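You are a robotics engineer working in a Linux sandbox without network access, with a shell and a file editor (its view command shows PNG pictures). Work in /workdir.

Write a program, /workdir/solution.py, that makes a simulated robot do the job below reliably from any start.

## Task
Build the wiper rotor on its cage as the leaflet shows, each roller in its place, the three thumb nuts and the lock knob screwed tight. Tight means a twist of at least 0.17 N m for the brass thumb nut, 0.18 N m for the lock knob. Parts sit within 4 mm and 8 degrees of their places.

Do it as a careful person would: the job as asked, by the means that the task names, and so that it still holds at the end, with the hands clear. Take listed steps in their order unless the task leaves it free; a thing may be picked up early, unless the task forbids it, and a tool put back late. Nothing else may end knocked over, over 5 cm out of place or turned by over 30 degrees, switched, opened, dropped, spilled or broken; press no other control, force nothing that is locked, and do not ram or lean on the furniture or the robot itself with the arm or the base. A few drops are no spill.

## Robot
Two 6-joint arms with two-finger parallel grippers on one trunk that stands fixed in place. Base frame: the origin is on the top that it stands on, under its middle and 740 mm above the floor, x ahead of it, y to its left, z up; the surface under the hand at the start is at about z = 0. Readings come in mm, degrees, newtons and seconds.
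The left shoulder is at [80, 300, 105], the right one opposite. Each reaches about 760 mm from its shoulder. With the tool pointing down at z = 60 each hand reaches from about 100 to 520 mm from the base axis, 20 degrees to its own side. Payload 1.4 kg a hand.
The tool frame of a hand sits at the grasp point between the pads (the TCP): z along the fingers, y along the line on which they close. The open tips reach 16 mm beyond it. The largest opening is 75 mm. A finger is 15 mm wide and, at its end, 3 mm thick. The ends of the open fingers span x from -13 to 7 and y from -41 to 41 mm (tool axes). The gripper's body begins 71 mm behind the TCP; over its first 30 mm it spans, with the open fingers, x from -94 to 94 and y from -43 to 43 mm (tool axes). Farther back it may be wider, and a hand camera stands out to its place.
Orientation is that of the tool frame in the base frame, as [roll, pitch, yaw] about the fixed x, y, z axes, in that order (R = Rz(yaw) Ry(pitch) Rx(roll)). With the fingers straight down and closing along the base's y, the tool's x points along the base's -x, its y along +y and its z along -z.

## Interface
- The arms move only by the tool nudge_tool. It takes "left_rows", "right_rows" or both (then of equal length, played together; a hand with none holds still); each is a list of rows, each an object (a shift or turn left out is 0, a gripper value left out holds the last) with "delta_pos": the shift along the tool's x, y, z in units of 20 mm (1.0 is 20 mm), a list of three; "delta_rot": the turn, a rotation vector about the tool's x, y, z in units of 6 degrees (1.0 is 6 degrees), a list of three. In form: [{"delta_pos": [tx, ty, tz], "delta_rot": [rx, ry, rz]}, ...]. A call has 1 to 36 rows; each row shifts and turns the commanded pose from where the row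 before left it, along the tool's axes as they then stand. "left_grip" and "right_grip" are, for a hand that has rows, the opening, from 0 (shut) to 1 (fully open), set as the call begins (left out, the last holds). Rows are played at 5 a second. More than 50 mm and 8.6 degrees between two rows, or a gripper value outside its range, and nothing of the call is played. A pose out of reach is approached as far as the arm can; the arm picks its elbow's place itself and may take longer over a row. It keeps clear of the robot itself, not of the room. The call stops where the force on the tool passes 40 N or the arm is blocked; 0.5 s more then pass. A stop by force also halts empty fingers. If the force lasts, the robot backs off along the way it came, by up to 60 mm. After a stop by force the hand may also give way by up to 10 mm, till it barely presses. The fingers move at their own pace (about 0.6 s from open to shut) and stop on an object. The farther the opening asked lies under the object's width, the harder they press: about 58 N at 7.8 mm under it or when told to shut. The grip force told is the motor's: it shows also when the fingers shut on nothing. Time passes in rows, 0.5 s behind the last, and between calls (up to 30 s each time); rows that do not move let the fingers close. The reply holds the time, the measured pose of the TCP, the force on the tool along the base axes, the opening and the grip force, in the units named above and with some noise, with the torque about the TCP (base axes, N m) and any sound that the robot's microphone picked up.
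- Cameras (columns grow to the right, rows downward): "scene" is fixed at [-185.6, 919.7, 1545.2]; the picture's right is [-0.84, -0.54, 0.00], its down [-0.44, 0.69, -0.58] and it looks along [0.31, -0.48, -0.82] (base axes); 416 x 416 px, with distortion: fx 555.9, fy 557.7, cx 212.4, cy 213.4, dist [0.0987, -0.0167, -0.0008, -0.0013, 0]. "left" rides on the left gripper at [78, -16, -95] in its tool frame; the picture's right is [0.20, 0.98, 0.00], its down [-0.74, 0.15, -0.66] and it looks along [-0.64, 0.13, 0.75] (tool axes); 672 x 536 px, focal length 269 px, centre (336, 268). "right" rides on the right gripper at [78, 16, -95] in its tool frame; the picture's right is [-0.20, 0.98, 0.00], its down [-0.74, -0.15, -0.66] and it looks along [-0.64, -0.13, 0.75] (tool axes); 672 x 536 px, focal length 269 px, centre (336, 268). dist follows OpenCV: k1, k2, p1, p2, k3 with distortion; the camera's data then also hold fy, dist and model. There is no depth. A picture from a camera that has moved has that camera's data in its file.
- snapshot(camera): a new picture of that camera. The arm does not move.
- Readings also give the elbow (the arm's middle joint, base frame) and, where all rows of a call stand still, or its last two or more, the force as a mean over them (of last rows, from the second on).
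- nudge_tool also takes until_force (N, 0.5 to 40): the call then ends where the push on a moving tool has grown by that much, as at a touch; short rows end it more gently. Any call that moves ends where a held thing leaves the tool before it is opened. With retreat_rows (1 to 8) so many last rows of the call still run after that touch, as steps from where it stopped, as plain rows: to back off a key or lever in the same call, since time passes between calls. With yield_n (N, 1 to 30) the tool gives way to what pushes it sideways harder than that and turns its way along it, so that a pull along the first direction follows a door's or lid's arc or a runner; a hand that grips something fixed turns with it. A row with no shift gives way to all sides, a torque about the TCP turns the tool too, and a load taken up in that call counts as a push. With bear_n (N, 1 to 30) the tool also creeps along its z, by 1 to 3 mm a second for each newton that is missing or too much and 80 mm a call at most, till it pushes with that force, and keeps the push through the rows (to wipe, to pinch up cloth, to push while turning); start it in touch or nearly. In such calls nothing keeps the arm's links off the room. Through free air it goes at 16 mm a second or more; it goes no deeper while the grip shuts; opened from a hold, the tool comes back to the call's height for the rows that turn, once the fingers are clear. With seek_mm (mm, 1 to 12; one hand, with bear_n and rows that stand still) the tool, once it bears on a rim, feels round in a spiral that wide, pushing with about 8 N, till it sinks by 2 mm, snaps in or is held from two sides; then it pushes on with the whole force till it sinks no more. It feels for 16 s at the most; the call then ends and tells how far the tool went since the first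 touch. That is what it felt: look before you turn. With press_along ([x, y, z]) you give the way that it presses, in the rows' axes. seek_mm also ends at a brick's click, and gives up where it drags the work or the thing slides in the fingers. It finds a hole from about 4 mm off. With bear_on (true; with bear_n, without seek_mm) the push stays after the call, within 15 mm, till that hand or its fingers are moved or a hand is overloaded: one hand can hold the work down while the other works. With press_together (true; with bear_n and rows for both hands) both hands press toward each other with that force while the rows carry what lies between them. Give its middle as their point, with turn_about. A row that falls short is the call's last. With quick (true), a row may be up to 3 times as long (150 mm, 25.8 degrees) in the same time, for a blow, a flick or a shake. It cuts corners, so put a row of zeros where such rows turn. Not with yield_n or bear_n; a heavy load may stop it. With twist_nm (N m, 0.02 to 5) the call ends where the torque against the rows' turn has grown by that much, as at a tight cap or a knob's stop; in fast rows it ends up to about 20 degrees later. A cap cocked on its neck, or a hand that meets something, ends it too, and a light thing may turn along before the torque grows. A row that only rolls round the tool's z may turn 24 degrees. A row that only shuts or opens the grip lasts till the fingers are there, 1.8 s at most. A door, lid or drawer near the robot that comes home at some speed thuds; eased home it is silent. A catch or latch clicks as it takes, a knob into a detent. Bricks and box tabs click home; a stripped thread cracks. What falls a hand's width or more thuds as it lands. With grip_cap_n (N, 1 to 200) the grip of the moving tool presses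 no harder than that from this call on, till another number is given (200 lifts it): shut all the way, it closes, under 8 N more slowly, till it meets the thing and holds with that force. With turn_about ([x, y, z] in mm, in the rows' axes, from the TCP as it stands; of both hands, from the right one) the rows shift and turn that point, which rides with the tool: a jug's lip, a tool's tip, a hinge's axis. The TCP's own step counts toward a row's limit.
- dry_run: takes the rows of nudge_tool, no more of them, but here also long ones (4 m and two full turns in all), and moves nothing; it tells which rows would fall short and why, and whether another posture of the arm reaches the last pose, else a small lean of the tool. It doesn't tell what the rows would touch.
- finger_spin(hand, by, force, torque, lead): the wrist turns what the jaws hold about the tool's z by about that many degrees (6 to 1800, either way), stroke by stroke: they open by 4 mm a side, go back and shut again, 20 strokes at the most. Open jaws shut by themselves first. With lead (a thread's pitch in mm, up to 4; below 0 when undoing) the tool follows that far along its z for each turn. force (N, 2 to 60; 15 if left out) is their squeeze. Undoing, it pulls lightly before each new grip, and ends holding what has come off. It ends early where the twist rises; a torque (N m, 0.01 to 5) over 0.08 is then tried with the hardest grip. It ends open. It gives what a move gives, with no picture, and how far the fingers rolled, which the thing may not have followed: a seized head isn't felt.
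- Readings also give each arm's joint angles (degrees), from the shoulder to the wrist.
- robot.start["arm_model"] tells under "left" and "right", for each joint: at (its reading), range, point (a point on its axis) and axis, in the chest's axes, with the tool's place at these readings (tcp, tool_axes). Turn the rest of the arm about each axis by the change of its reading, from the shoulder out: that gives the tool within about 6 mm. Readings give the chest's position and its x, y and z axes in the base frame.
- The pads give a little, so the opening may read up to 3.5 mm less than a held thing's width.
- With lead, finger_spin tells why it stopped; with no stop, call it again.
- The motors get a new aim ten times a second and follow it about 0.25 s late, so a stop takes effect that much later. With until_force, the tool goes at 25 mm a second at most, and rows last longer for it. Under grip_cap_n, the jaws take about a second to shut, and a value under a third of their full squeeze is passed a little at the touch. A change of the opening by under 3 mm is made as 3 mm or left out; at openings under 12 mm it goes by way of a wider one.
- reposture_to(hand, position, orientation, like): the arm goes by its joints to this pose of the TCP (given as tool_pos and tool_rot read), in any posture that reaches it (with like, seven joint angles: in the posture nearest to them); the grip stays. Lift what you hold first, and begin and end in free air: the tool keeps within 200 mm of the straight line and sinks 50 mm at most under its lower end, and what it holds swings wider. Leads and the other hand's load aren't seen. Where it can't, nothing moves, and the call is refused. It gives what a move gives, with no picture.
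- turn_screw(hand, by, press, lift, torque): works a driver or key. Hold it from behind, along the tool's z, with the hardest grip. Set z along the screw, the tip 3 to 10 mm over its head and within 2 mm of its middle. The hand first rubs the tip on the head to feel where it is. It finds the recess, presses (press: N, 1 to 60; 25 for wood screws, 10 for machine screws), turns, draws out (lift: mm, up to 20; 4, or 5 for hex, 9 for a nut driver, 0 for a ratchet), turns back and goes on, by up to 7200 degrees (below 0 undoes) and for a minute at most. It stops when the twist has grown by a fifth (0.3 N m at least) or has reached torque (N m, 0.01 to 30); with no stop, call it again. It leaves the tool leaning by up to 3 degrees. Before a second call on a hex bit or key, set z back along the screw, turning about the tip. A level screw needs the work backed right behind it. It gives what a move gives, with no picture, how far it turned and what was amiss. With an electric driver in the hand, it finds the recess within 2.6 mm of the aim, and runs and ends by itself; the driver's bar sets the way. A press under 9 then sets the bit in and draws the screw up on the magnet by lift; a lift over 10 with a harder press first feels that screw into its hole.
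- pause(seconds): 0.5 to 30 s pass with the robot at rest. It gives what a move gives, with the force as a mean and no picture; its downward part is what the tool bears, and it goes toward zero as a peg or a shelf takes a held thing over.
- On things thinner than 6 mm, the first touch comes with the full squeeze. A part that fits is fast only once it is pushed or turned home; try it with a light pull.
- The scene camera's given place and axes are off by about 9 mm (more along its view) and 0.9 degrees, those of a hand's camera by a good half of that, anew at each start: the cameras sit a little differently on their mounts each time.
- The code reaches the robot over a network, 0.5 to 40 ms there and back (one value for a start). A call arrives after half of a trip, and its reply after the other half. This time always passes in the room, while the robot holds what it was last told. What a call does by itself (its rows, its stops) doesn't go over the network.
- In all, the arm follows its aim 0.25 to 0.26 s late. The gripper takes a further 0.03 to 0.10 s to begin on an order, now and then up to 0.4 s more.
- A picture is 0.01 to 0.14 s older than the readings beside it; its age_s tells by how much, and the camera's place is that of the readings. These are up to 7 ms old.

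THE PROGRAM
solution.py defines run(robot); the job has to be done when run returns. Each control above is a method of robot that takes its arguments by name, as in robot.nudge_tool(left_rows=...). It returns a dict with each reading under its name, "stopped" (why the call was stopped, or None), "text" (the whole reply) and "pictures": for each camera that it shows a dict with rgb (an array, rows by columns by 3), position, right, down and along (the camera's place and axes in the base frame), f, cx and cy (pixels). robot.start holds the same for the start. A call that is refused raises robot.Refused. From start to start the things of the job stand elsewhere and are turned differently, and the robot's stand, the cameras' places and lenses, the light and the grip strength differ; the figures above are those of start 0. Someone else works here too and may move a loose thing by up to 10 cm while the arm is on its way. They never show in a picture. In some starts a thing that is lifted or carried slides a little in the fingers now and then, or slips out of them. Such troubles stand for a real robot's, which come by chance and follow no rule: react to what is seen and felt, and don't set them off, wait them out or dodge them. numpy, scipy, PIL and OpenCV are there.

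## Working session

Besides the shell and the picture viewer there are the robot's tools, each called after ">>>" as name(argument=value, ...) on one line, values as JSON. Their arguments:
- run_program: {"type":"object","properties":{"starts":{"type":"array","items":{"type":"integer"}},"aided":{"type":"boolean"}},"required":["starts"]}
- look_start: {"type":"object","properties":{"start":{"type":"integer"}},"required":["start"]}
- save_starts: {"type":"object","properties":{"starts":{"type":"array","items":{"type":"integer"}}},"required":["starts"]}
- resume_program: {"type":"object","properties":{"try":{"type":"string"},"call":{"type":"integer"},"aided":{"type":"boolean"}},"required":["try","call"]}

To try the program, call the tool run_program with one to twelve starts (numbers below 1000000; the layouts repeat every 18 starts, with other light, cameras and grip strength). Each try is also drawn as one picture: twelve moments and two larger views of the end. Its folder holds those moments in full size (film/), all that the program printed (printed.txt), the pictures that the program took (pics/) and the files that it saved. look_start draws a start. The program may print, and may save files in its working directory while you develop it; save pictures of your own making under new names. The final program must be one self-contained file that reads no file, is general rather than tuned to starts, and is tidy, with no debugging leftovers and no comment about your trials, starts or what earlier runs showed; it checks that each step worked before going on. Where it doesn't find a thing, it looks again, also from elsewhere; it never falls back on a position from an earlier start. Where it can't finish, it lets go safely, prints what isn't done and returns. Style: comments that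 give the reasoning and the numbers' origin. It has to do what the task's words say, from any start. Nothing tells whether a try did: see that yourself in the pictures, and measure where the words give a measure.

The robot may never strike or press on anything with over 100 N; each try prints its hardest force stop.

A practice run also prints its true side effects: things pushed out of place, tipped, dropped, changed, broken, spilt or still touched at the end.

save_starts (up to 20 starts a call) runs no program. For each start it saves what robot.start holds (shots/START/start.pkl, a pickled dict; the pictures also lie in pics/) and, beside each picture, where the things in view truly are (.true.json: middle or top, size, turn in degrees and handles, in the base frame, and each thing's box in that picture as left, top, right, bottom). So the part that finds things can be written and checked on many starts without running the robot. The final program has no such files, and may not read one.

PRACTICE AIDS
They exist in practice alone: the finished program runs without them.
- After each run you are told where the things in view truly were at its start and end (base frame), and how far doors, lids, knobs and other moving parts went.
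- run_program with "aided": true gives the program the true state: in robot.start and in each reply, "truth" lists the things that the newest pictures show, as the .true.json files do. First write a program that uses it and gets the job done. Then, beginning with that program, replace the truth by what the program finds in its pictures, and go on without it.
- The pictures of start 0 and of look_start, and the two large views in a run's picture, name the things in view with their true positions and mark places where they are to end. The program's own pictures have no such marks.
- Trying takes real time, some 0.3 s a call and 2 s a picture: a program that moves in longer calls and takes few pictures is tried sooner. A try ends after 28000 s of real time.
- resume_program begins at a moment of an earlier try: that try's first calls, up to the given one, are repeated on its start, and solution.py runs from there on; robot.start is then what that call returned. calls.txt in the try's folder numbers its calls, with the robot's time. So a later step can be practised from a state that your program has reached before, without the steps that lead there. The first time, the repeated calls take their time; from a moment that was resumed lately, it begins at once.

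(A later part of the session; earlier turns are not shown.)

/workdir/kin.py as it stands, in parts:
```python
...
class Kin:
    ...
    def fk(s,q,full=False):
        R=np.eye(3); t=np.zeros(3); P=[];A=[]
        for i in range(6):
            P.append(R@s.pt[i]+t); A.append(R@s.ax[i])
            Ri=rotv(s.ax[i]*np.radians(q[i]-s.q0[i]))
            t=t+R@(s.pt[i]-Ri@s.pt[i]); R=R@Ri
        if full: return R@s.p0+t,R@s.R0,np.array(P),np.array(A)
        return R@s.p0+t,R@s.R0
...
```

View /workdir/v/008_left.png

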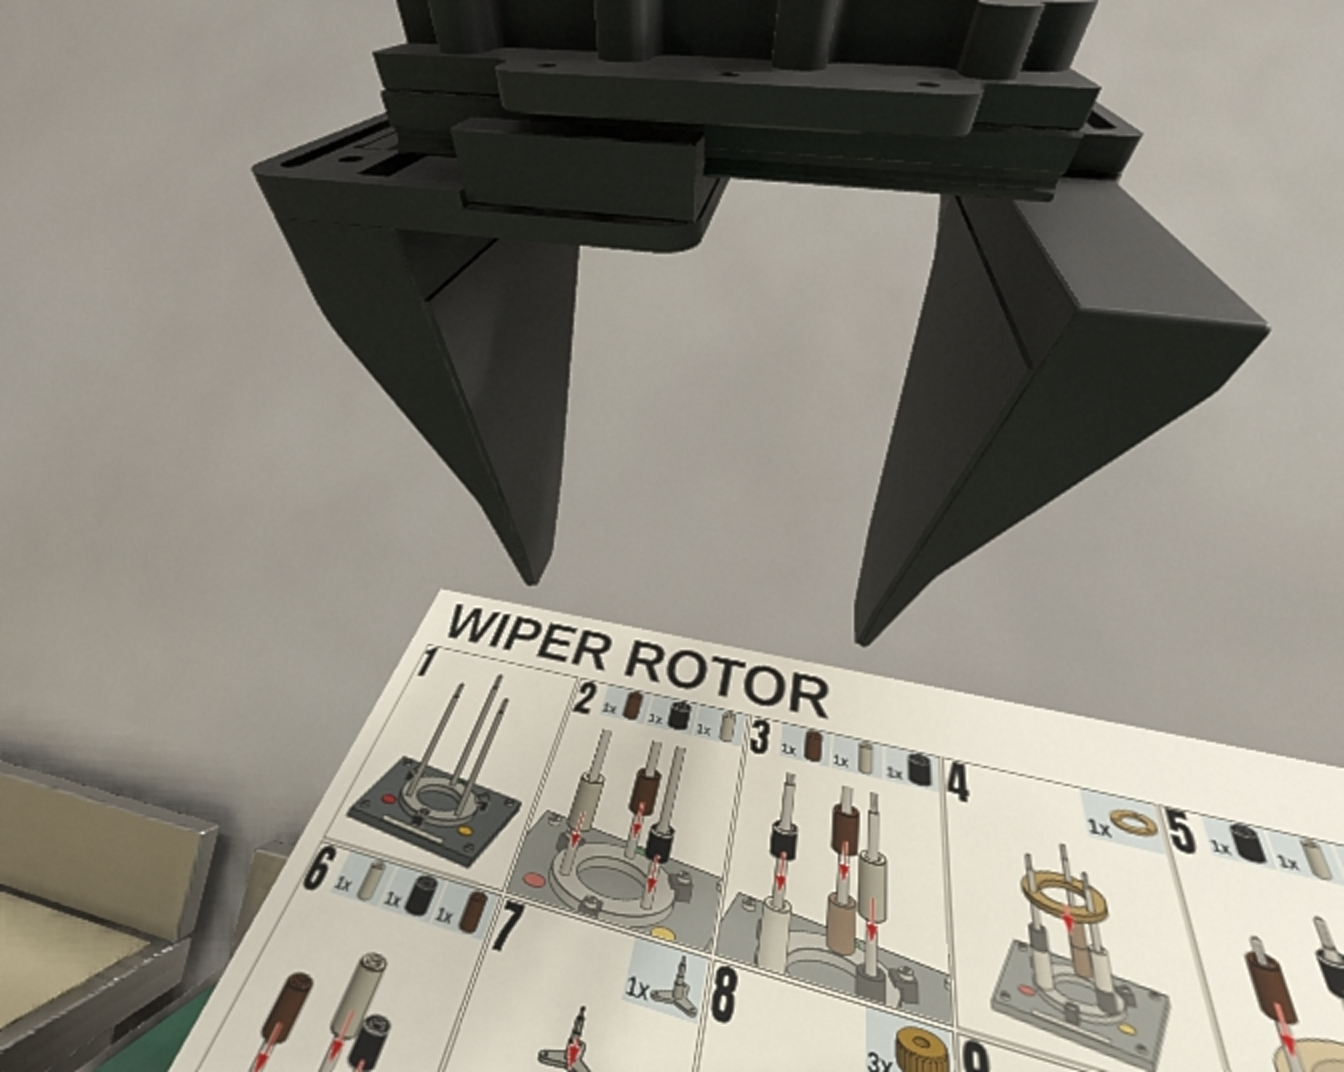

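View /workdir/v/022_right.png

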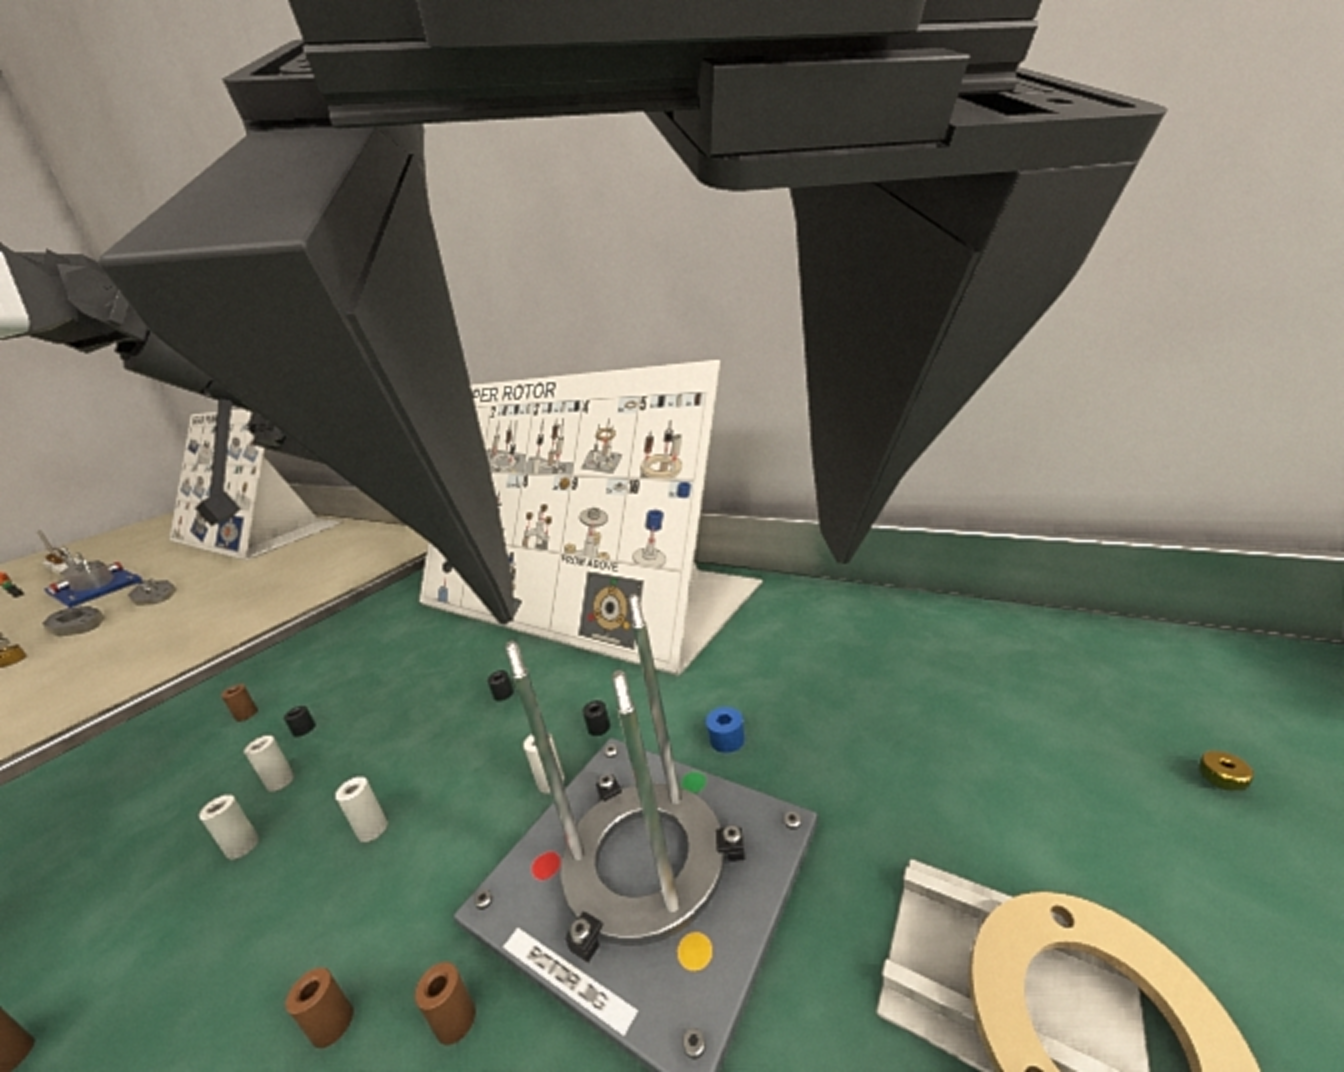

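View /workdir/v/012_left.png

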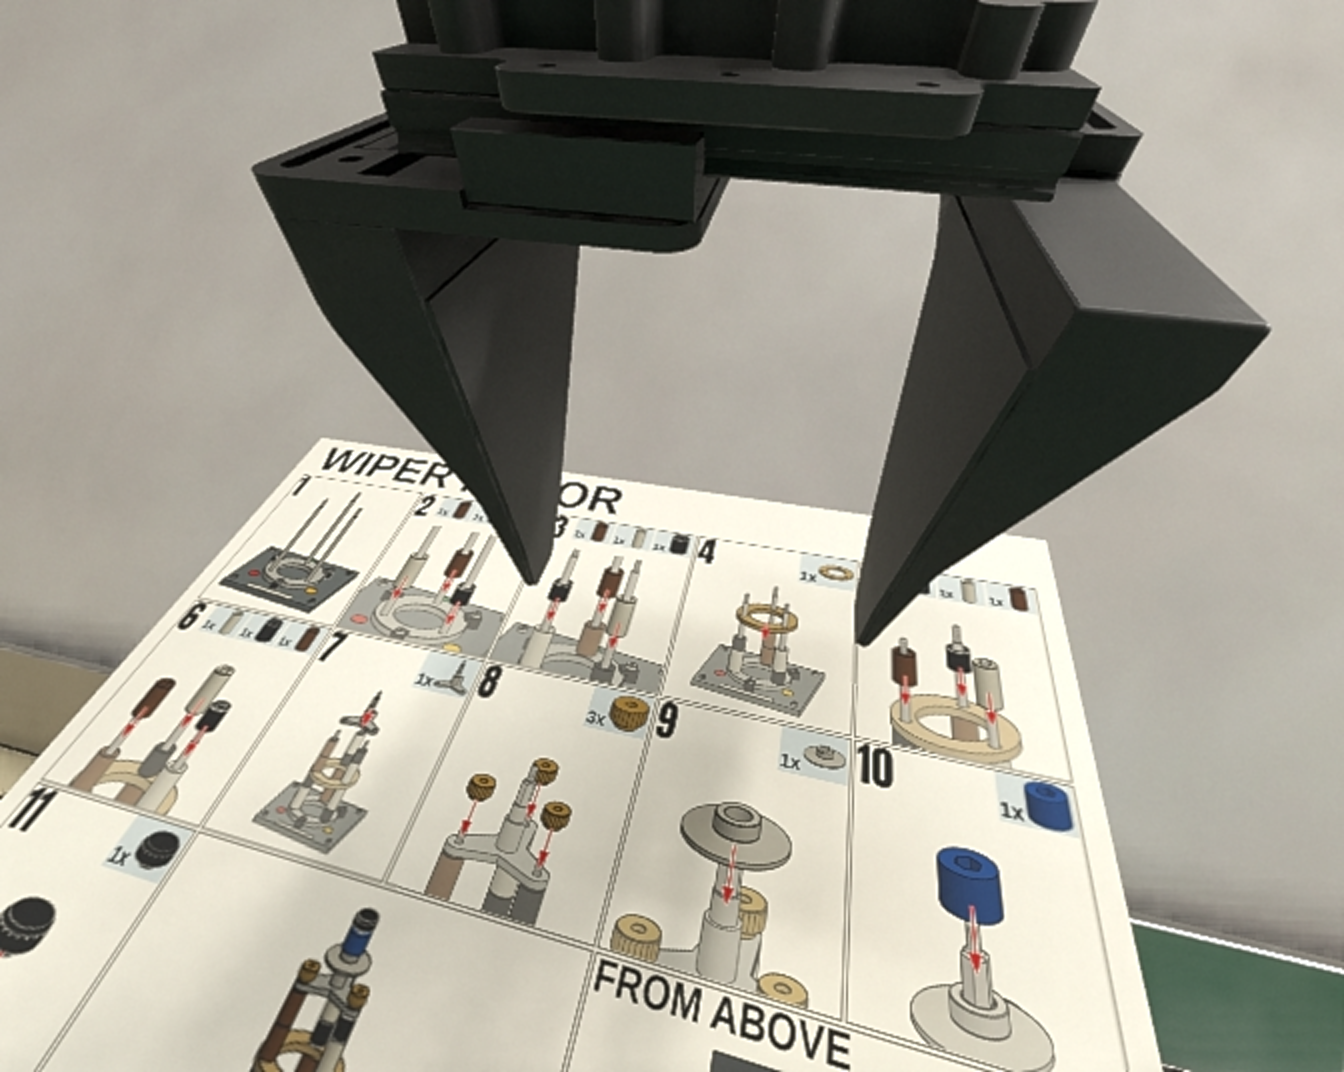

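View /workdir/v/003_left.png

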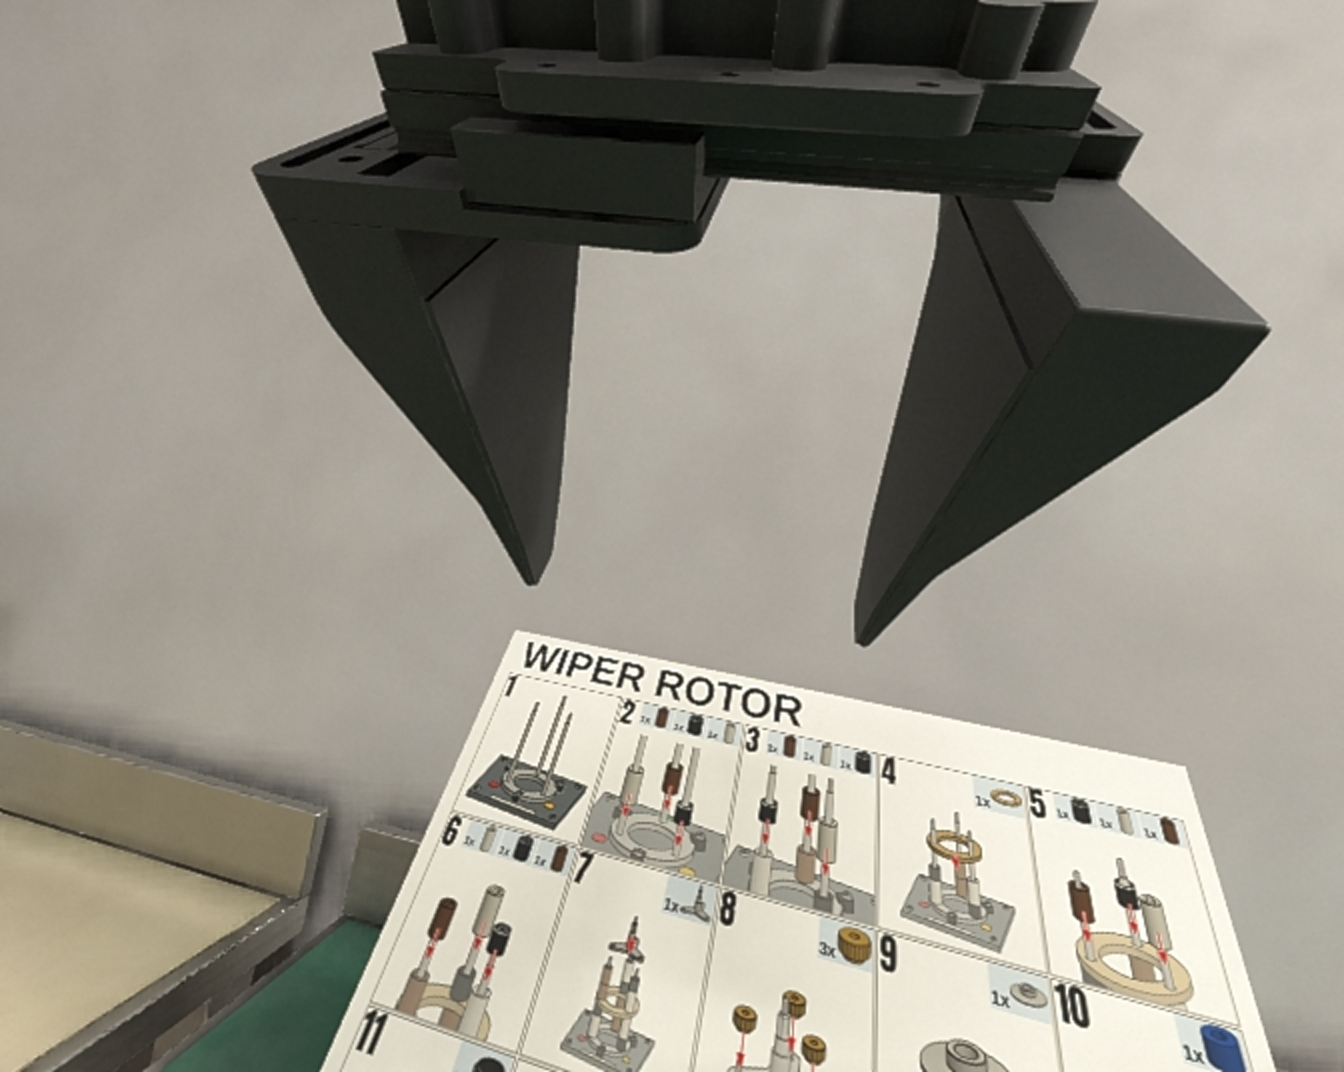

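```bash
cd /workdir; python3 - <<'EOF'
import pickle, numpy as np
from kin import *
np.set_printoptions(precision=2,suppress=True,linewidth=200)
for s in (0,5,11,17):
    st=pickle.load(open(f'shots/{s}/start.pkl','rb'))
    for h in ('left','right'):
        k=Kin(st,h)
        p,R,P,A=k.fk([0,0,90,0,90,0],True)
        print(s,h,p,P.ravel(),A.round(2).ravel(), Rot.from_matrix(R).as_rotvec(degrees=True))
        c=st['pictures'][h]
        Rt=Rot.from_euler('xyz',st[h+'_tool_rot'],degrees=True).as_matrix()
        print('    cam',Rt.T@(c['position']-st[h+'_tool_pos']),(Rt.T@np.array([c['right'],c['down'],c['along']]).T).T.ravel()*100)
EOF
```

```text
0 left [565.31 300.   384.97] [ 60.   300.    64.1   80.   299.93 105.    80.04 299.98 369.01 325.02 300.   429.04 399.05 299.95 468.51 434.36 300.01 428.99] [ 0.  0. -1.  0.  1.  0.  0.  1.  0.  0.  1.  0.  0. -0.  1. -1.  0.  0.] [ 0.   90.01 -0.  ]
    cam [ 77.88 -16.4  -95.27] [ 20.38  97.91  -0.13 -73.95  15.31 -65.55 -64.16  13.46  75.52]
0 right [ 565.28 -299.95  385.13] [  60.   -300.     64.1    80.   -299.95  105.     80.   -299.93  368.99  324.94 -299.97  429.03  398.91 -299.94  468.53  434.2  -300.02  429.04] [ 0.  0.  1. -0.  1.  0. -0.  1. -0. -0.  1. -0.  0. -0. -1.  1.  0.  0.] [-0.   90.    0.01]
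    cam [ 76.91  16.13 -95.25] [-20.15  97.95  -0.   -73.97 -15.23 -65.55 -64.2  -13.21  75.52]
5 left [565.26 299.98 385.06] [ 60.   300.    64.1   80.   299.94 105.    80.05 299.94 369.02 324.97 300.   429.01 398.98 299.96 468.53 434.22 299.94 429.  ] [ 0.  0. -1.  0.  1.  0.  0.  1. -0.  0.  1. -0.  0. -0.  1. -1. -0.  0.] [ 0.   90.01 -0.  ]
    cam [ 77.83 -16.03 -95.25] [ 20.24  97.93   0.08 -73.91  15.33 -65.6  -64.25  13.2   75.48]
5 right [ 565.33 -300.05  385.14] [  60.   -300.     64.1    80.   -300.02  105.     80.   -299.95  369.04  324.98 -299.98  429.08  399.01 -300.01  468.58  434.26 -300.03  429.03] [ 0.  0.  1.  0.  1.  0.  0.  1.  0.  0.  1.  0.  0. -0. -1.  1. -0.  0.] [ 0.01 89.99  0.  ]
    cam [ 77.84  17.3  -95.22] [-20.3   97.92   0.11 -73.89 -15.25 -65.65 -64.27 -13.41  75.44]
11 left [565.3  299.96 384.88] [ 60.   300.    64.1   80.   299.93 105.    79.96 300.   369.06 325.03 299.97 428.97 399.01 300.01 468.47 434.32 299.98 428.96] [ 0.  0. -1.  0.  1.  0.  0.  1.  0.  0.  1.  0.  0. -0.  1. -1.  0.  0.] [ 0.   90.01 -0.  ]
    cam [ 77.61 -16.1  -95.01] [ 20.47  97.88   0.01 -73.87  15.46 -65.61 -64.22  13.42  75.47]
11 right [ 565.32 -300.04  384.94] [  60.   -300.     64.1    80.   -299.93  105.     79.96 -299.97  368.99  325.   -299.96  429.01  399.04 -299.99  468.47  434.27 -299.97  429.  ] [ 0.  0.  1. -0.  1.  0. -0.  1. -0. -0.  1.  0. -0. -0. -1.  1.  0. -0.] [-0.   90.01  0.  ]
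    cam [ 78.51  17.2  -95.36] [-20.17  97.95  -0.   -73.95 -15.23 -65.58 -64.24 -13.23  75.49]
17 left [565.28 300.02 385.01] [ 60.   300.    64.1   80.   299.95 105.    79.99 299.93 369.06 325.01 299.96 429.02 399.02 300.06 468.52 434.24 300.06 429.02] [ 0.  0. -1. -0.  1.  0. -0.  1.  0. -0.  1. -0. -0. -0.  1. -1. -0. -0.] [-0. 90.  0.]
    cam [ 77.76 -15.93 -95.48] [ 20.27  97.92  -0.03 -73.86  15.27 -65.65 -64.3   13.33  75.42]
17 right [ 565.32 -300.03  384.98] [  60.   -300.     64.1    80.   -299.94  105.     80.04 -299.97  369.04  325.02 -299.97  429.02  399.02 -300.04  468.46  434.35 -300.03  428.98] [ 0.  0.  1.  0.  1.  0.  0.  1.  0.  0.  1. -0. -0. -0. -1.  1. -0. -0.] [ 0. 90.  0.]
    cam [ 78.68  14.99 -95.  ] [-20.27  97.92  -0.02 -73.85 -15.29 -65.68 -64.31 -13.29  75.41]
```

```bash
cd /workdir; cat > lib0.py <<'EOF'
import numpy as np, pickle, cv2
from scipy.spatial.transform import Rotation as Rot
np.set_printoptions(precision=1,suppress=True,linewidth=200)
def Rx(a):
    c,s=np.cos(np.radians(a)),np.sin(np.radians(a)); return np.array([[1,0,0],[0,c,-s],[0,s,c]])
def Ry(a):
    c,s=np.cos(np.radians(a)),np.sin(np.radians(a)); return np.array([[c,0,s],[0,1,0],[-s,0,c]])
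def Rz(a):
    c,s=np.cos(np.radians(a)),np.sin(np.radians(a)); return np.array([[c,-s,0],[s,c,0],[0,0,1]])
def rvec(R): return np.degrees(cv2.Rodrigues(R)[0].ravel())
def rmat(v): return cv2.Rodrigues(np.radians(np.asarray(v,float)))[0]
SIDE={'left':1,'right':-1}
LO=np.array([-148,-88,2,-88,2,-118.]); HI=np.array([173,118,175,88,178,118.])
def down(yaw=0,pitch=0,roll=0):
    return Rz(yaw)@Ry(-pitch)@Rz(roll)@np.diag([-1,1,-1.])
def fk(h,q,full=False):
    s=SIDE[h]
    R1=Rz(-s*q[0]); p1=np.array([60,300*s,105.]); p2=p1+R1@[20,0,0]
    R2=R1@Ry(q[1]); p3=p2+R2@[0,0,264]
    R3=R2@Ry(q[2]-90); p4=p3+R3@[245,0,60]
    R4=R3@Ry(q[3]); p5=p4+R4@[74,0,0]
    R5=R4@Rz(s*(q[4]-90)); R6=R5@Rx(-s*q[5])
    p=p5+R6@[166.3,0,-44]; R=R6@Ry(90)
    if full: return p,R,(p1,p2,p3,p4,p5),(R1,R2,R3,R4,R5,R6)
    return p,R
def ik(h,p,R):
    s=SIDE[h]; R6=R@Ry(-90)
    w=p-R6@[166.3,0,-44]-[60,300*s,105]
    a1=np.degrees(np.arctan2(w[1],w[0]))
    M=Rz(-a1)@R6
    a5=np.degrees(np.arcsin(np.clip(M[1,0],-1,1))); tot=np.degrees(np.arctan2(-M[2,0],M[0,0]))
    a6=np.degrees(np.arctan2(-M[1,2],M[1,1]))
    r=np.hypot(w[0],w[1])-20-74*np.cos(np.radians(tot)); z=w[2]+74*np.sin(np.radians(tot))
    L1,L2=264,np.hypot(245,60); d=np.hypot(r,z)
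    c=(L1*L1+L2*L2-d*d)/(2*L1*L2)
    if abs(c)>1: return None,-99
    inner=np.degrees(np.arccos(c)); q3=180-inner+np.degrees(np.arctan2(60,245))
    q2=90-np.degrees(np.arctan2(z,r))-np.degrees(np.arccos((L1*L1+d*d-L2*L2)/(2*L1*d)))
    q=np.array([-s*a1,q2,q3,tot-q2-(q3-90),90+s*a5,-s*a6])
    return q,min((q-LO).min(),(HI-q).min())
def pose(r,h):
    return np.array(r[h+'_tool_pos'],float),Rot.from_euler('xyz',r[h+'_tool_rot'],degrees=True).as_matrix()
def joints(r,h): return np.array(r[h+'_joint angles'])[[0,1,3,4,5,6]]
def rows_path(p0,R0,path):
    rows=[]
    for p,R in path:
        rows.append({'delta_pos':[float(x) for x in R0.T@(p-p0)/20],'delta_rot':[float(x) for x in rvec(R0.T@R)/6]})
        p0,R0=p,R
    return rows
def line(p0,R0,p1,R1,step=30,rstep=6):
    rv=rvec(R0.T@R1)
    n=int(max(1,np.ceil(np.linalg.norm(p1-p0)/step),np.ceil(np.linalg.norm(rv)/rstep)))
    return [(p0+(p1-p0)*i/n,R0@rmat(rv*i/n)) for i in range(1,n+1)]
def jline(h,q0,q1,step=35,rstep=7):
    for n in range(1,200):
        P=[fk(h,q0+(q1-q0)*i/n) for i in range(n+1)]
        if all(np.linalg.norm(a[0]-b[0])<step and np.linalg.norm(rvec(a[1].T@b[1]))<rstep for a,b in zip(P,P[1:])): return P[1:]
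class Dev:
    def __init__(s,robot):
        s.robot=robot; s.r=robot.start; s.cmd={h:pose(s.r,h) for h in SIDE}; s.log=[]; s.n=0
    def play(s,h,path,grip=None,quiet=False,**k):
        if grip is not None: k[h+'_grip']=grip
        for i in range(0,len(path),36):
            part=path[i:i+36]
            s.r=r=s.robot.nudge_tool(**{h+'_rows':rows_path(*s.cmd[h],part)},**k)
            s.cmd[h]=part[-1]
            extra=[l for l in r['text'].split('\n') if not l.startswith(('left_','right_','t:','chest')) and 'joints allow' not in l]
            if extra or r['stopped']: print('   !!',r['stopped'],extra)
        pm,Rm=pose(r,h); p,R=s.cmd[h]
        if not quiet: print('t',r['t'],h,'n',len(path),'want',p,'err',pm-p,rvec(Rm@R.T),'q',joints(r,h),'F',r[h+'_contact_force'],'T',r[h+'_ft_torque'],'gap',r[h+'_finger_gap'])
        return r
    def go(s,h,p,R=None,step=30,rstep=6,**k):
        R=s.cmd[h][1] if R is None else R
        return s.play(h,line(*s.cmd[h],np.array(p,float),R,step,rstep),**k)
    def goj(s,h,p,R,**k):
        q1,m=ik(h,np.array(p,float),R)
        if m<0: print('unreachable',p,q1,m); return None
        return s.play(h,jline(h,ik(h,*s.cmd[h])[0],q1),**k)
    def goq(s,h,q,**k):
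        return s.play(h,jline(h,ik(h,*s.cmd[h])[0],np.array(q,float)),**k)
    def snap(s,c,tag=''):
        r=s.robot.snapshot(camera=c); pic=r['pictures'][c]
        s.log.append(dict(cam=c,tag=tag,pic=pic,r={k:v for k,v in s.r.items() if k!='pictures'},truth=r.get('truth'),cmd=dict(s.cmd)))
        return pic
    def save(s):
        pickle.dump(s.log,open('log.pkl','wb'))
EOF
python3 - <<'EOF'
from lib0 import *
st=pickle.load(open('shots/0/start.pkl','rb'))
for h in SIDE:
    q=joints(st,h); p,R=fk(h,q); print(p,pose(st,h)[0],rvec(R@pose(st,h)[1].T),ik(h,p,R),q)
print(fk('right',[22.6, -7.6, 76.4, 82.7, 79.3, -19.4])[0], ik('right',np.array([300,-180,280.]),down(45,30)))
print(fk('left',[20.3, 24.4, 48.0, 54.1, 106.3, 11.8])[0], ik('left',np.array([550,160,300.]),down(0,55)))
for p,R in (([350,100,300],down(-80,50)),([330,60,300],down(-60,50)),([250,0,300],down(-45,50)),([480,60,300],down(-90,50))):
    print(ik('left',np.array(p,float),R))
EOF
```

```text
[396.8 296.7 106.5] [396.9 297.  106.9] [ 0.   0.1 -0. ] (array([ 0.4, 25.8, 77.3, 78.4, 89.8,  0.5]), np.float64(9.599999999999966)) [ 0.4 25.8 77.3 78.4 89.8  0.5]
[ 399.3 -296.5  115.8] [ 399.1 -296.2  115.9] [-0.  0.  0.] (array([ 0.4, 26.8, 73.8, 81.2, 89.7,  0.3]), np.float64(6.799999999999983)) [ 0.4 26.8 73.8 81.2 89.7  0.3]
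[ 302.8 -181.   280.4] (array([ 23. ,  -7.7,  76.5,  83.1,  79.2, -19.3]), np.float64(4.9175138794833515))
[550.3 159.2 301.6] (array([ 20.3,  24.3,  48.4,  54. , 106.5,  12. ]), np.float64(33.97753738389156))
(array([ 20.6,   4.4,  66.8,  77.6,  48.7, -47.4]), np.float64(10.446729687649622))
(array([ 35. ,  -5.5,  80.1,  58.3,  71.1, -16.7]), np.float64(29.744182967105978))
(array([ 62.5,  -7.9,  82.5,  56.8, 103.3,  11.4]), np.float64(31.239259996415193))
(None, -99)
```

```bash
cd /workdir; python3 - <<'EOF'
from lib0 import *
np.set_printoptions(precision=2)
for h,s in SIDE.items():
  for q in ([0,-5,80,85,50,90],[0,-5,80,85,130,90],[0,-5,80,85,50,-90],[0,-5,80,85,130,-90],[0,0,80,86,50,-90],[0,0,80,86,130,90]):
    p,R=fk(h,np.array(q,float)); print(h,q,p,p+R@[78,-16*s,-95],R@[-.642,.133*s,.755])
EOF
cat > exp.py <<'EOF'
def run(robot):
    d=Dev(robot)
    for h,s in SIDE.items():
        p,R=d.cmd[h]
        d.go(h,[p[0]-10,p[1],145],down(0,3))
        d.go(h,[380,300*s,240],down(0,25))
    d.snap('scene','raised')
    for y in (420,280,140):
        d.goj('left',[440,y,260],down(0,35)); d.snap('left','leaf')
    for h,s in SIDE.items():
        for q1 in (-100,-60,-25,10,45,80):
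            d.goq(h,[q1,-5,80,85,50,-90]); d.snap(h,'survey')
        d.goq(h,[-60,-5,80,85,90,0])
    d.snap('scene','away')
    d.save()
EOF
cat lib0.py exp.py > solution.py
```

```text
left [0, -5, 80, 85, 50, 90] [337.32 159.4  326.69] [310.32 160.71 447.66] [ 0.21  0.01 -0.98]
left [0, -5, 80, 85, 130, 90] [356.67 373.19 273.54] [363.96 252.37 300.28] [-0.07  0.98 -0.2 ]
left [0, -5, 80, 85, 50, -90] [356.67 226.81 273.54] [333.89 347.63 289.34] [ 0.18 -0.98 -0.11]
left [0, -5, 80, 85, 130, -90] [337.32 440.6  326.69] [280.25 439.29 436.72] [ 0.46 -0.01 -0.89]
left [0, 0, 80, 86, 50, -90] [366.42 226.81 247.78] [345.42 347.63 265.87] [ 0.17 -0.98 -0.13]
left [0, 0, 80, 86, 130, 90] [366.42 373.19 247.78] [376.47 252.37 273.61] [-0.09  0.98 -0.19]
right [0, -5, 80, 85, 50, 90] [ 337.32 -159.4   326.69] [ 310.32 -160.71  447.66] [ 0.21 -0.01 -0.98]
right [0, -5, 80, 85, 130, 90] [ 356.67 -373.19  273.54] [ 363.96 -252.37  300.28] [-0.07 -0.98 -0.2 ]
right [0, -5, 80, 85, 50, -90] [ 356.67 -226.81  273.54] [ 333.89 -347.63  289.34] [ 0.18  0.98 -0.11]
right [0, -5, 80, 85, 130, -90] [ 337.32 -440.6   326.69] [ 280.25 -439.29  436.72] [ 0.46  0.01 -0.89]
right [0, 0, 80, 86, 50, -90] [ 366.42 -226.81  247.78] [ 345.42 -347.63  265.87] [ 0.17  0.98 -0.13]
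right [0, 0, 80, 86, 130, 90] [ 366.42 -373.19  247.78] [ 376.47 -252.37  273.61] [-0.09 -0.98 -0.19]
```

```bash
cd /workdir; cat > exp.py <<'EOF'
def run(robot):
    d=Dev(robot)
    for h,s in SIDE.items():
        p,R=d.cmd[h]
        d.go(h,[p[0]-10,p[1],145],down(0,3),quiet=True)
        d.go(h,[380,300*s,240],down(0,25),quiet=True)
    d.snap('scene','raised')
    for y in (420,280,140):
        d.goj('left',[440,y,260],down(0,35),quiet=True); d.snap('left','leaf')
    for h,s in SIDE.items():
        d.goq(h,[0,-5,80,85,90,0],quiet=True)
        for q1 in (25,-10,-45,-80,-115):
            d.goq(h,[q1,-3,82,86,50,90],quiet=True); d.snap(h,'survey')
        d.goq(h,[-60,-5,80,85,90,0],quiet=True)
    d.snap('scene','away')
    d.save()
EOF
cat lib0.py exp.py > solution.py
```

```text
(no output)
```

>>> run_program(starts=[0,1,2,3], aided=true)

```text
start 0: the program ran to its end; ended at 42 s after 36 calls; force stops 0; side effects: none; picture: runs/004_start0/film.png
truly, at the start (base frame, mm): long roller middle [256.0, 218.0, 21.0], turned 140.0 degrees; short roller middle [345.0, 316.0, 11.0], turned 153.0 degrees; medium roller middle [330.0, 409.0, 16.0], turned 103.0 degrees; short roller middle [213.0, -44.0, 11.0], turned 20.0 degrees; long roller middle [301.0, 263.0, 21.0], turned -12.0 degrees; medium roller middle [132.0, 189.0, 16.0], turned 154.0 degrees; guide ring middle [394.0, -294.0, 15.0], turned -66.0 degrees; medium roller middle [231.0, 34.0, 16.0], turned 15.0 degrees; short roller middle [461.0, 159.0, 11.0], turned 16.0 degrees; medium roller middle [264.0, -26.0, 16.0], turned -12.0 degrees; short roller middle [461.0, 39.0, 11.0], turned 15.0 degrees; long roller middle [400.0, 37.0, 21.0], turned -132.0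 degrees; drive spider middle [312.0, -516.0, 37.0], turned 174.0 degrees; spreader disc middle [163.0, -189.0, 7.0], turned -171.0 degrees; hex coupling middle [492.0, -68.0, 10.0], turned 35.0 degrees; brass thumb nut middle [578.0, -365.0, 7.0], turned 165.0 degrees
truly, at the end (base frame, mm): long roller middle [256.0, 218.0, 21.0], turned 140.0 degrees; short roller middle [345.0, 316.0, 11.0], turned 153.0 degrees; medium roller middle [330.0, 409.0, 16.0], turned 103.0 degrees; short roller middle [213.0, -44.0, 11.0], turned 20.0 degrees; long roller middle [301.0, 263.0, 21.0], turned -12.0 degrees; medium roller middle [132.0, 189.0, 16.0], turned 154.0 degrees; guide ring middle [394.0, -294.0, 15.0], turned -66.0 degrees; medium roller middle [231.0, 34.0, 16.0], turned 15.0 degrees; long roller middle [311.0, 134.0, 21.0], turned 160.0 degrees; short roller middle [461.0, 159.0, 11.0], turned 16.0 degrees; medium roller middle [264.0, -26.0, 16.0], turned -12.0 degrees; short roller middle [461.0, 39.0, 11.0], turned 15.0 degrees; long roller middle [400.0, 37.0, 21.0], turned -132.0 degrees; drive spider middle [312.0, -516.0, 37.0], turned 174.0 degrees; spreader disc middle [163.0, -189.0, 7.0], turned -171.0 degrees; hex coupling middle [492.0, -68.0, 10.0], turned 35.0 degrees

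start 1: the program ran to its end; ended at 41 s after 36 calls; force stops 0; side effects: none; picture: runs/004_start1/film.png
truly, at the start (base frame, mm): short roller middle [317.0, 381.0, 11.0], turned 141.0 degrees; medium roller middle [160.0, 389.0, 16.0], turned -125.0 degrees; short roller middle [295.0, 257.0, 11.0], turned -47.0 degrees; long roller middle [419.0, 225.0, 21.0], turned -121.0 degrees; medium roller middle [272.0, -73.0, 16.0], turned 115.0 degrees; guide ring middle [421.0, -162.0, 16.0], turned -78.0 degrees; medium roller middle [439.0, 354.0, 16.0], turned 84.0 degrees; long roller middle [461.0, 212.0, 21.0], turned 9.0 degrees; short roller middle [206.0, 10.0, 11.0], turned -97.0 degrees; medium roller middle [334.0, 158.0, 16.0], turned -121.0 degrees; short roller middle [435.0, 466.0, 11.0], turned 117.0 degrees; long roller middle [401.0, 300.0, 21.0], turned 71.0 degrees; drive spider middle [265.0, -298.0, 37.0], turned 145.0 degrees; spreader disc middle [139.0, -68.0, 7.0], turned -118.0 degrees; hex coupling middle [221.0, -35.0, 10.0], turned 54.0 degrees; brass thumb nut middle [510.0, -250.0, 7.0], turned 109.0 degrees
truly, at the end (base frame, mm): long roller middle [466.0, 21.0, 21.0], turned -30.0 degrees; short roller middle [317.0, 381.0, 11.0], turned 141.0 degrees; medium roller middle [160.0, 389.0, 16.0], turned -125.0 degrees; short roller middle [295.0, 257.0, 11.0], turned -47.0 degrees; long roller middle [419.0, 225.0, 21.0], turned -121.0 degrees; medium roller middle [272.0, -73.0, 16.0], turned 115.0 degrees; guide ring middle [421.0, -162.0, 16.0], turned -78.0 degrees; medium roller middle [439.0, 354.0, 16.0], turned 84.0 degrees; long roller middle [461.0, 212.0, 21.0], turned 9.0 degrees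; short roller middle [435.0, 466.0, 11.0], turned 117.0 degrees; long roller middle [401.0, 300.0, 21.0], turned 71.0 degrees; drive spider middle [265.0, -298.0, 37.0], turned 145.0 degrees; spreader disc middle [139.0, -68.0, 7.0], turned -118.0 degrees; hex coupling middle [221.0, -35.0, 10.0], turned 54.0 degrees; brass thumb nut middle [510.0, -250.0, 7.0], turned 109.0 degrees; brass thumb nut middle [292.0, -418.0, 7.0], turned 92.0 degrees

start 2: the program ran to its end; ended at 42 s after 36 calls; force stops 0; side effects: none; picture: runs/004_start2/film.png
truly, at the start (base frame, mm): short roller middle [466.0, -90.0, 11.0], turned 110.0 degrees; medium roller middle [195.0, -12.0, 16.0], turned -38.0 degrees; short roller middle [68.0, 52.0, 11.0], turned -79.0 degrees; long roller middle [115.0, 103.0, 21.0], turned 25.0 degrees; medium roller middle [184.0, -199.0, 16.0], turned -127.0 degrees; guide ring middle [338.0, -382.0, 11.0], turned -61.0 degrees; medium roller middle [250.0, 58.0, 16.0], turned 137.0 degrees; long roller middle [436.0, 106.0, 21.0], turned 114.0 degrees; medium roller middle [480.0, 76.0, 16.0], turned 177.0 degrees; short roller middle [248.0, -122.0, 11.0], turned 169.0 degrees; long roller middle [366.0, -34.0, 21.0], turned 5.0 degrees; drive spider middle [461.0, -539.0, 37.0], turned -122.0 degrees; spreader disc middle [346.0, -514.0, 7.0], turned -89.0 degrees; hex coupling middle [190.0, -412.0, 10.0], turned -7.0 degrees; brass thumb nut middle [505.0, -31.0, 7.0], turned -170.0 degrees; brass thumb nut middle [90.0, -133.0, 7.0], turned -171.0 degrees
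truly, at the end (base frame, mm): long roller middle [263.0, 151.0, 21.0], turned -126.0 degrees; short roller middle [466.0, -90.0, 11.0], turned 110.0 degrees; medium roller middle [195.0, -12.0, 16.0], turned -38.0 degrees; short roller middle [68.0, 52.0, 11.0], turned -79.0 degrees; long roller middle [115.0, 103.0, 21.0], turned 25.0 degrees; medium roller middle [184.0, -199.0, 16.0], turned -127.0 degrees; guide ring middle [338.0, -382.0, 11.0], turned -61.0 degrees; medium roller middle [250.0, 58.0, 16.0], turned 137.0 degrees; long roller middle [436.0, 106.0, 21.0], turned 114.0 degrees; short roller middle [191.0, 216.0, 11.0], turned -88.0 degrees; medium roller middle [480.0, 76.0, 16.0], turned 177.0 degrees; short roller middle [248.0, -122.0, 11.0], turned 169.0 degrees; long roller middle [366.0, -34.0, 21.0], turned 5.0 degrees; drive spider middle [461.0, -539.0, 37.0], turned -122.0 degrees; spreader disc middle [346.0, -514.0, 7.0], turned -89.0 degrees; hex coupling middle [190.0, -412.0, 10.0], turned -7.0 degrees

start 3: the program ran to its end; ended at 42 s after 36 calls; force stops 0; side effects: none; picture: runs/004_start3/film.png
truly, at the start (base frame, mm): long roller middle [118.0, 10.0, 21.0], turned 92.0 degrees; short roller middle [359.0, 286.0, 11.0], turned -85.0 degrees; medium roller middle [419.0, 186.0, 16.0], turned 69.0 degrees; short roller middle [554.0, 83.0, 11.0], turned 92.0 degrees; long roller middle [135.0, 96.0, 21.0], turned -59.0 degrees; guide ring middle [426.0, -135.0, 14.0], turned -69.0 degrees; medium roller middle [446.0, 358.0, 16.0], turned -98.0 degrees; long roller middle [424.0, 226.0, 21.0], turned -177.0 degrees; short roller middle [212.0, 266.0, 11.0], turned 134.0 degrees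; medium roller middle [251.0, 148.0, 16.0], turned -62.0 degrees; short roller middle [230.0, 212.0, 11.0], turned 73.0 degrees; long roller middle [343.0, 135.0, 21.0], turned -77.0 degrees; drive spider middle [582.0, -176.0, 37.0], turned 42.0 degrees; spreader disc middle [208.0, -123.0, 7.0], turned -81.0 degrees; hex coupling middle [281.0, -90.0, 10.0], turned -96.0 degrees; brass thumb nut middle [261.0, -283.0, 7.0], turned 164.0 degrees
truly, at the end (base frame, mm): long roller middle [118.0, 10.0, 21.0], turned 92.0 degrees; short roller middle [359.0, 286.0, 11.0], turned -85.0 degrees; medium roller middle [419.0, 186.0, 16.0], turned 69.0 degrees; short roller middle [554.0, 83.0, 11.0], turned 92.0 degrees; long roller middle [135.0, 96.0, 21.0], turned -59.0 degrees; medium roller middle [226.0, 442.0, 16.0], turned 34.0 degrees; guide ring middle [426.0, -135.0, 14.0], turned -69.0 degrees; medium roller middle [446.0, 358.0, 16.0], turned -98.0 degrees; long roller middle [424.0, 226.0, 21.0], turned -177.0 degrees; short roller middle [212.0, 266.0, 11.0], turned 134.0 degrees; medium roller middle [251.0, 148.0, 16.0], turned -62.0 degrees; short roller middle [230.0, 212.0, 11.0], turned 73.0 degrees; long roller middle [343.0, 135.0, 21.0], turned -77.0 degrees; drive spider middle [582.0, -176.0, 37.0], turned 42.0 degrees; spreader disc middle [208.0, -123.0, 7.0], turned -81.0 degrees; hex coupling middle [281.0, -90.0, 10.0], turned -96.0 degrees
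```

```bash
cd /workdir; ls -la runs/*
```

```text
runs/002_start0:
total 908
drwxr-xr-x 4 agent agent   4096 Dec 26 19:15 .
drwxr-xr-x 8 agent agent   4096 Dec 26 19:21 ..
-rw-r--r-- 1 agent agent    557 Jan  1  1970 calls.txt
drwxr-xr-x 2 agent agent   4096 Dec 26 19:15 film
-rw-r--r-- 1 agent agent 896843 Jan  1  1970 film.png
drwxr-xr-x 2 agent agent   4096 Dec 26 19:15 pics
-rw-r--r-- 1 agent agent   4130 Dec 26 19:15 printed.txt
-rw-r--r-- 1 agent agent   2007 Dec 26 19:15 solution.py

runs/003_start0:
total 932
drwxr-xr-x 4 agent agent   4096 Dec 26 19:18 .
drwxr-xr-x 8 agent agent   4096 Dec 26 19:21 ..
-rw-r--r-- 1 agent agent    460 Jan  1  1970 calls.txt
drwxr-xr-x 2 agent agent   4096 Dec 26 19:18 film
-rw-r--r-- 1 agent agent 922987 Jan  1  1970 film.png
drwxr-xr-x 2 agent agent   4096 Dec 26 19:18 pics
-rw-r--r-- 1 agent agent   1752 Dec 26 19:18 printed.txt
-rw-r--r-- 1 agent agent   1764 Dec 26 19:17 solution.py

runs/004_start0:
total 15808
drwxr-xr-x 4 agent agent     4096 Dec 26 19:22 .
drwxr-xr-x 8 agent agent     4096 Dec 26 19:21 ..
-rw-r--r-- 1 agent agent      706 Jan  1  1970 calls.txt
drwxr-xr-x 2 agent agent     4096 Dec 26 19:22 film
-rw-r--r-- 1 agent agent   966551 Jan  1  1970 film.png
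-rw-r--r-- 1 agent agent 15191260 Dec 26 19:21 log.pkl
drwxr-xr-x 2 agent agent     4096 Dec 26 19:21 pics
-rw-r--r-- 1 agent agent        0 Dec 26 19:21 printed.txt
-rw-r--r-- 1 agent agent     5008 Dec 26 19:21 solution.py

runs/004_start1:
total 15840
drwxr-xr-x 4 agent agent     4096 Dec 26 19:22 .
drwxr-xr-x 8 agent agent     4096 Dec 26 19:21 ..
-rw-r--r-- 1 agent agent      706 Jan  1  1970 calls.txt
drwxr-xr-x 2 agent agent     4096 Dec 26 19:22 film
-rw-r--r-- 1 agent agent   998880 Jan  1  1970 film.png
-rw-r--r-- 1 agent agent 15191290 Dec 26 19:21 log.pkl
drwxr-xr-x 2 agent agent     4096 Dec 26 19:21 pics
-rw-r--r-- 1 agent agent        0 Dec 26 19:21 printed.txt
-rw-r--r-- 1 agent agent     5008 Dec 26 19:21 solution.py

runs/004_start2:
total 15880
drwxr-xr-x 4 agent agent     4096 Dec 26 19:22 .
drwxr-xr-x 8 agent agent     4096 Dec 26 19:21 ..
-rw-r--r-- 1 agent agent      706 Jan  1  1970 calls.txt
drwxr-xr-x 2 agent agent     4096 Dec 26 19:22 film
-rw-r--r-- 1 agent agent  1038228 Jan  1  1970 film.png
-rw-r--r-- 1 agent agent 15191245 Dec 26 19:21 log.pkl
drwxr-xr-x 2 agent agent     4096 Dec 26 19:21 pics
-rw-r--r-- 1 agent agent        0 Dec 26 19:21 printed.txt
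-rw-r--r-- 1 agent agent     5008 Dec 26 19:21 solution.py

runs/004_start3:
total 15788
drwxr-xr-x 4 agent agent     4096 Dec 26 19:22 .
drwxr-xr-x 8 agent agent     4096 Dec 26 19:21 ..
-rw-r--r-- 1 agent agent      706 Jan  1  1970 calls.txt
drwxr-xr-x 2 agent agent     4096 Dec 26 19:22 film
-rw-r--r-- 1 agent agent   945951 Jan  1  1970 film.png
-rw-r--r-- 1 agent agent 15191154 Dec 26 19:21 log.pkl
drwxr-xr-x 2 agent agent     4096 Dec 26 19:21 pics
-rw-r--r-- 1 agent agent        0 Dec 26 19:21 printed.txt
-rw-r--r-- 1 agent agent     5008 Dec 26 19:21 solution.py
```

```bash
cd /workdir; df -h . | tail -1; cat > show.py <<'EOF'
import sys,pickle,cv2,numpy as np
def load(run): return pickle.load(open(f'runs/{run}/log.pkl','rb'))
def grid(ims,cols,path='v/a.png',scale=1):
    h=max(i.shape[0] for i in ims); w=max(i.shape[1] for i in ims)
    ims=[np.pad(i,((0,h-i.shape[0]),(0,w-i.shape[1]),(0,0))) for i in ims]
    while len(ims)%cols: ims.append(ims[0]*0)
    g=np.vstack([np.hstack(ims[r:r+cols]) for r in range(0,len(ims),cols)])
    if scale!=1: g=cv2.resize(g,None,fx=scale,fy=scale,interpolation=cv2.INTER_AREA if scale<1 else cv2.INTER_CUBIC)
    cv2.imwrite(path,g[:,:,::-1])
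EOF
python3 -c "
from show import *
L=load('004_start1')
grid([l['pic']['rgb'] for l in L if l['tag']=='survey'],3,scale=0.75)
ims=[]
for s in range(4):
    L=load(f'004_start{s}')
    ims+=[l['pic']['rgb'][::-1,::-1] for l in L if l['tag']=='leaf'][2:]
grid(ims,2,'v/b.png')
"
```

```text
/dev/vda        252G  1.6G   80G   2% /
```

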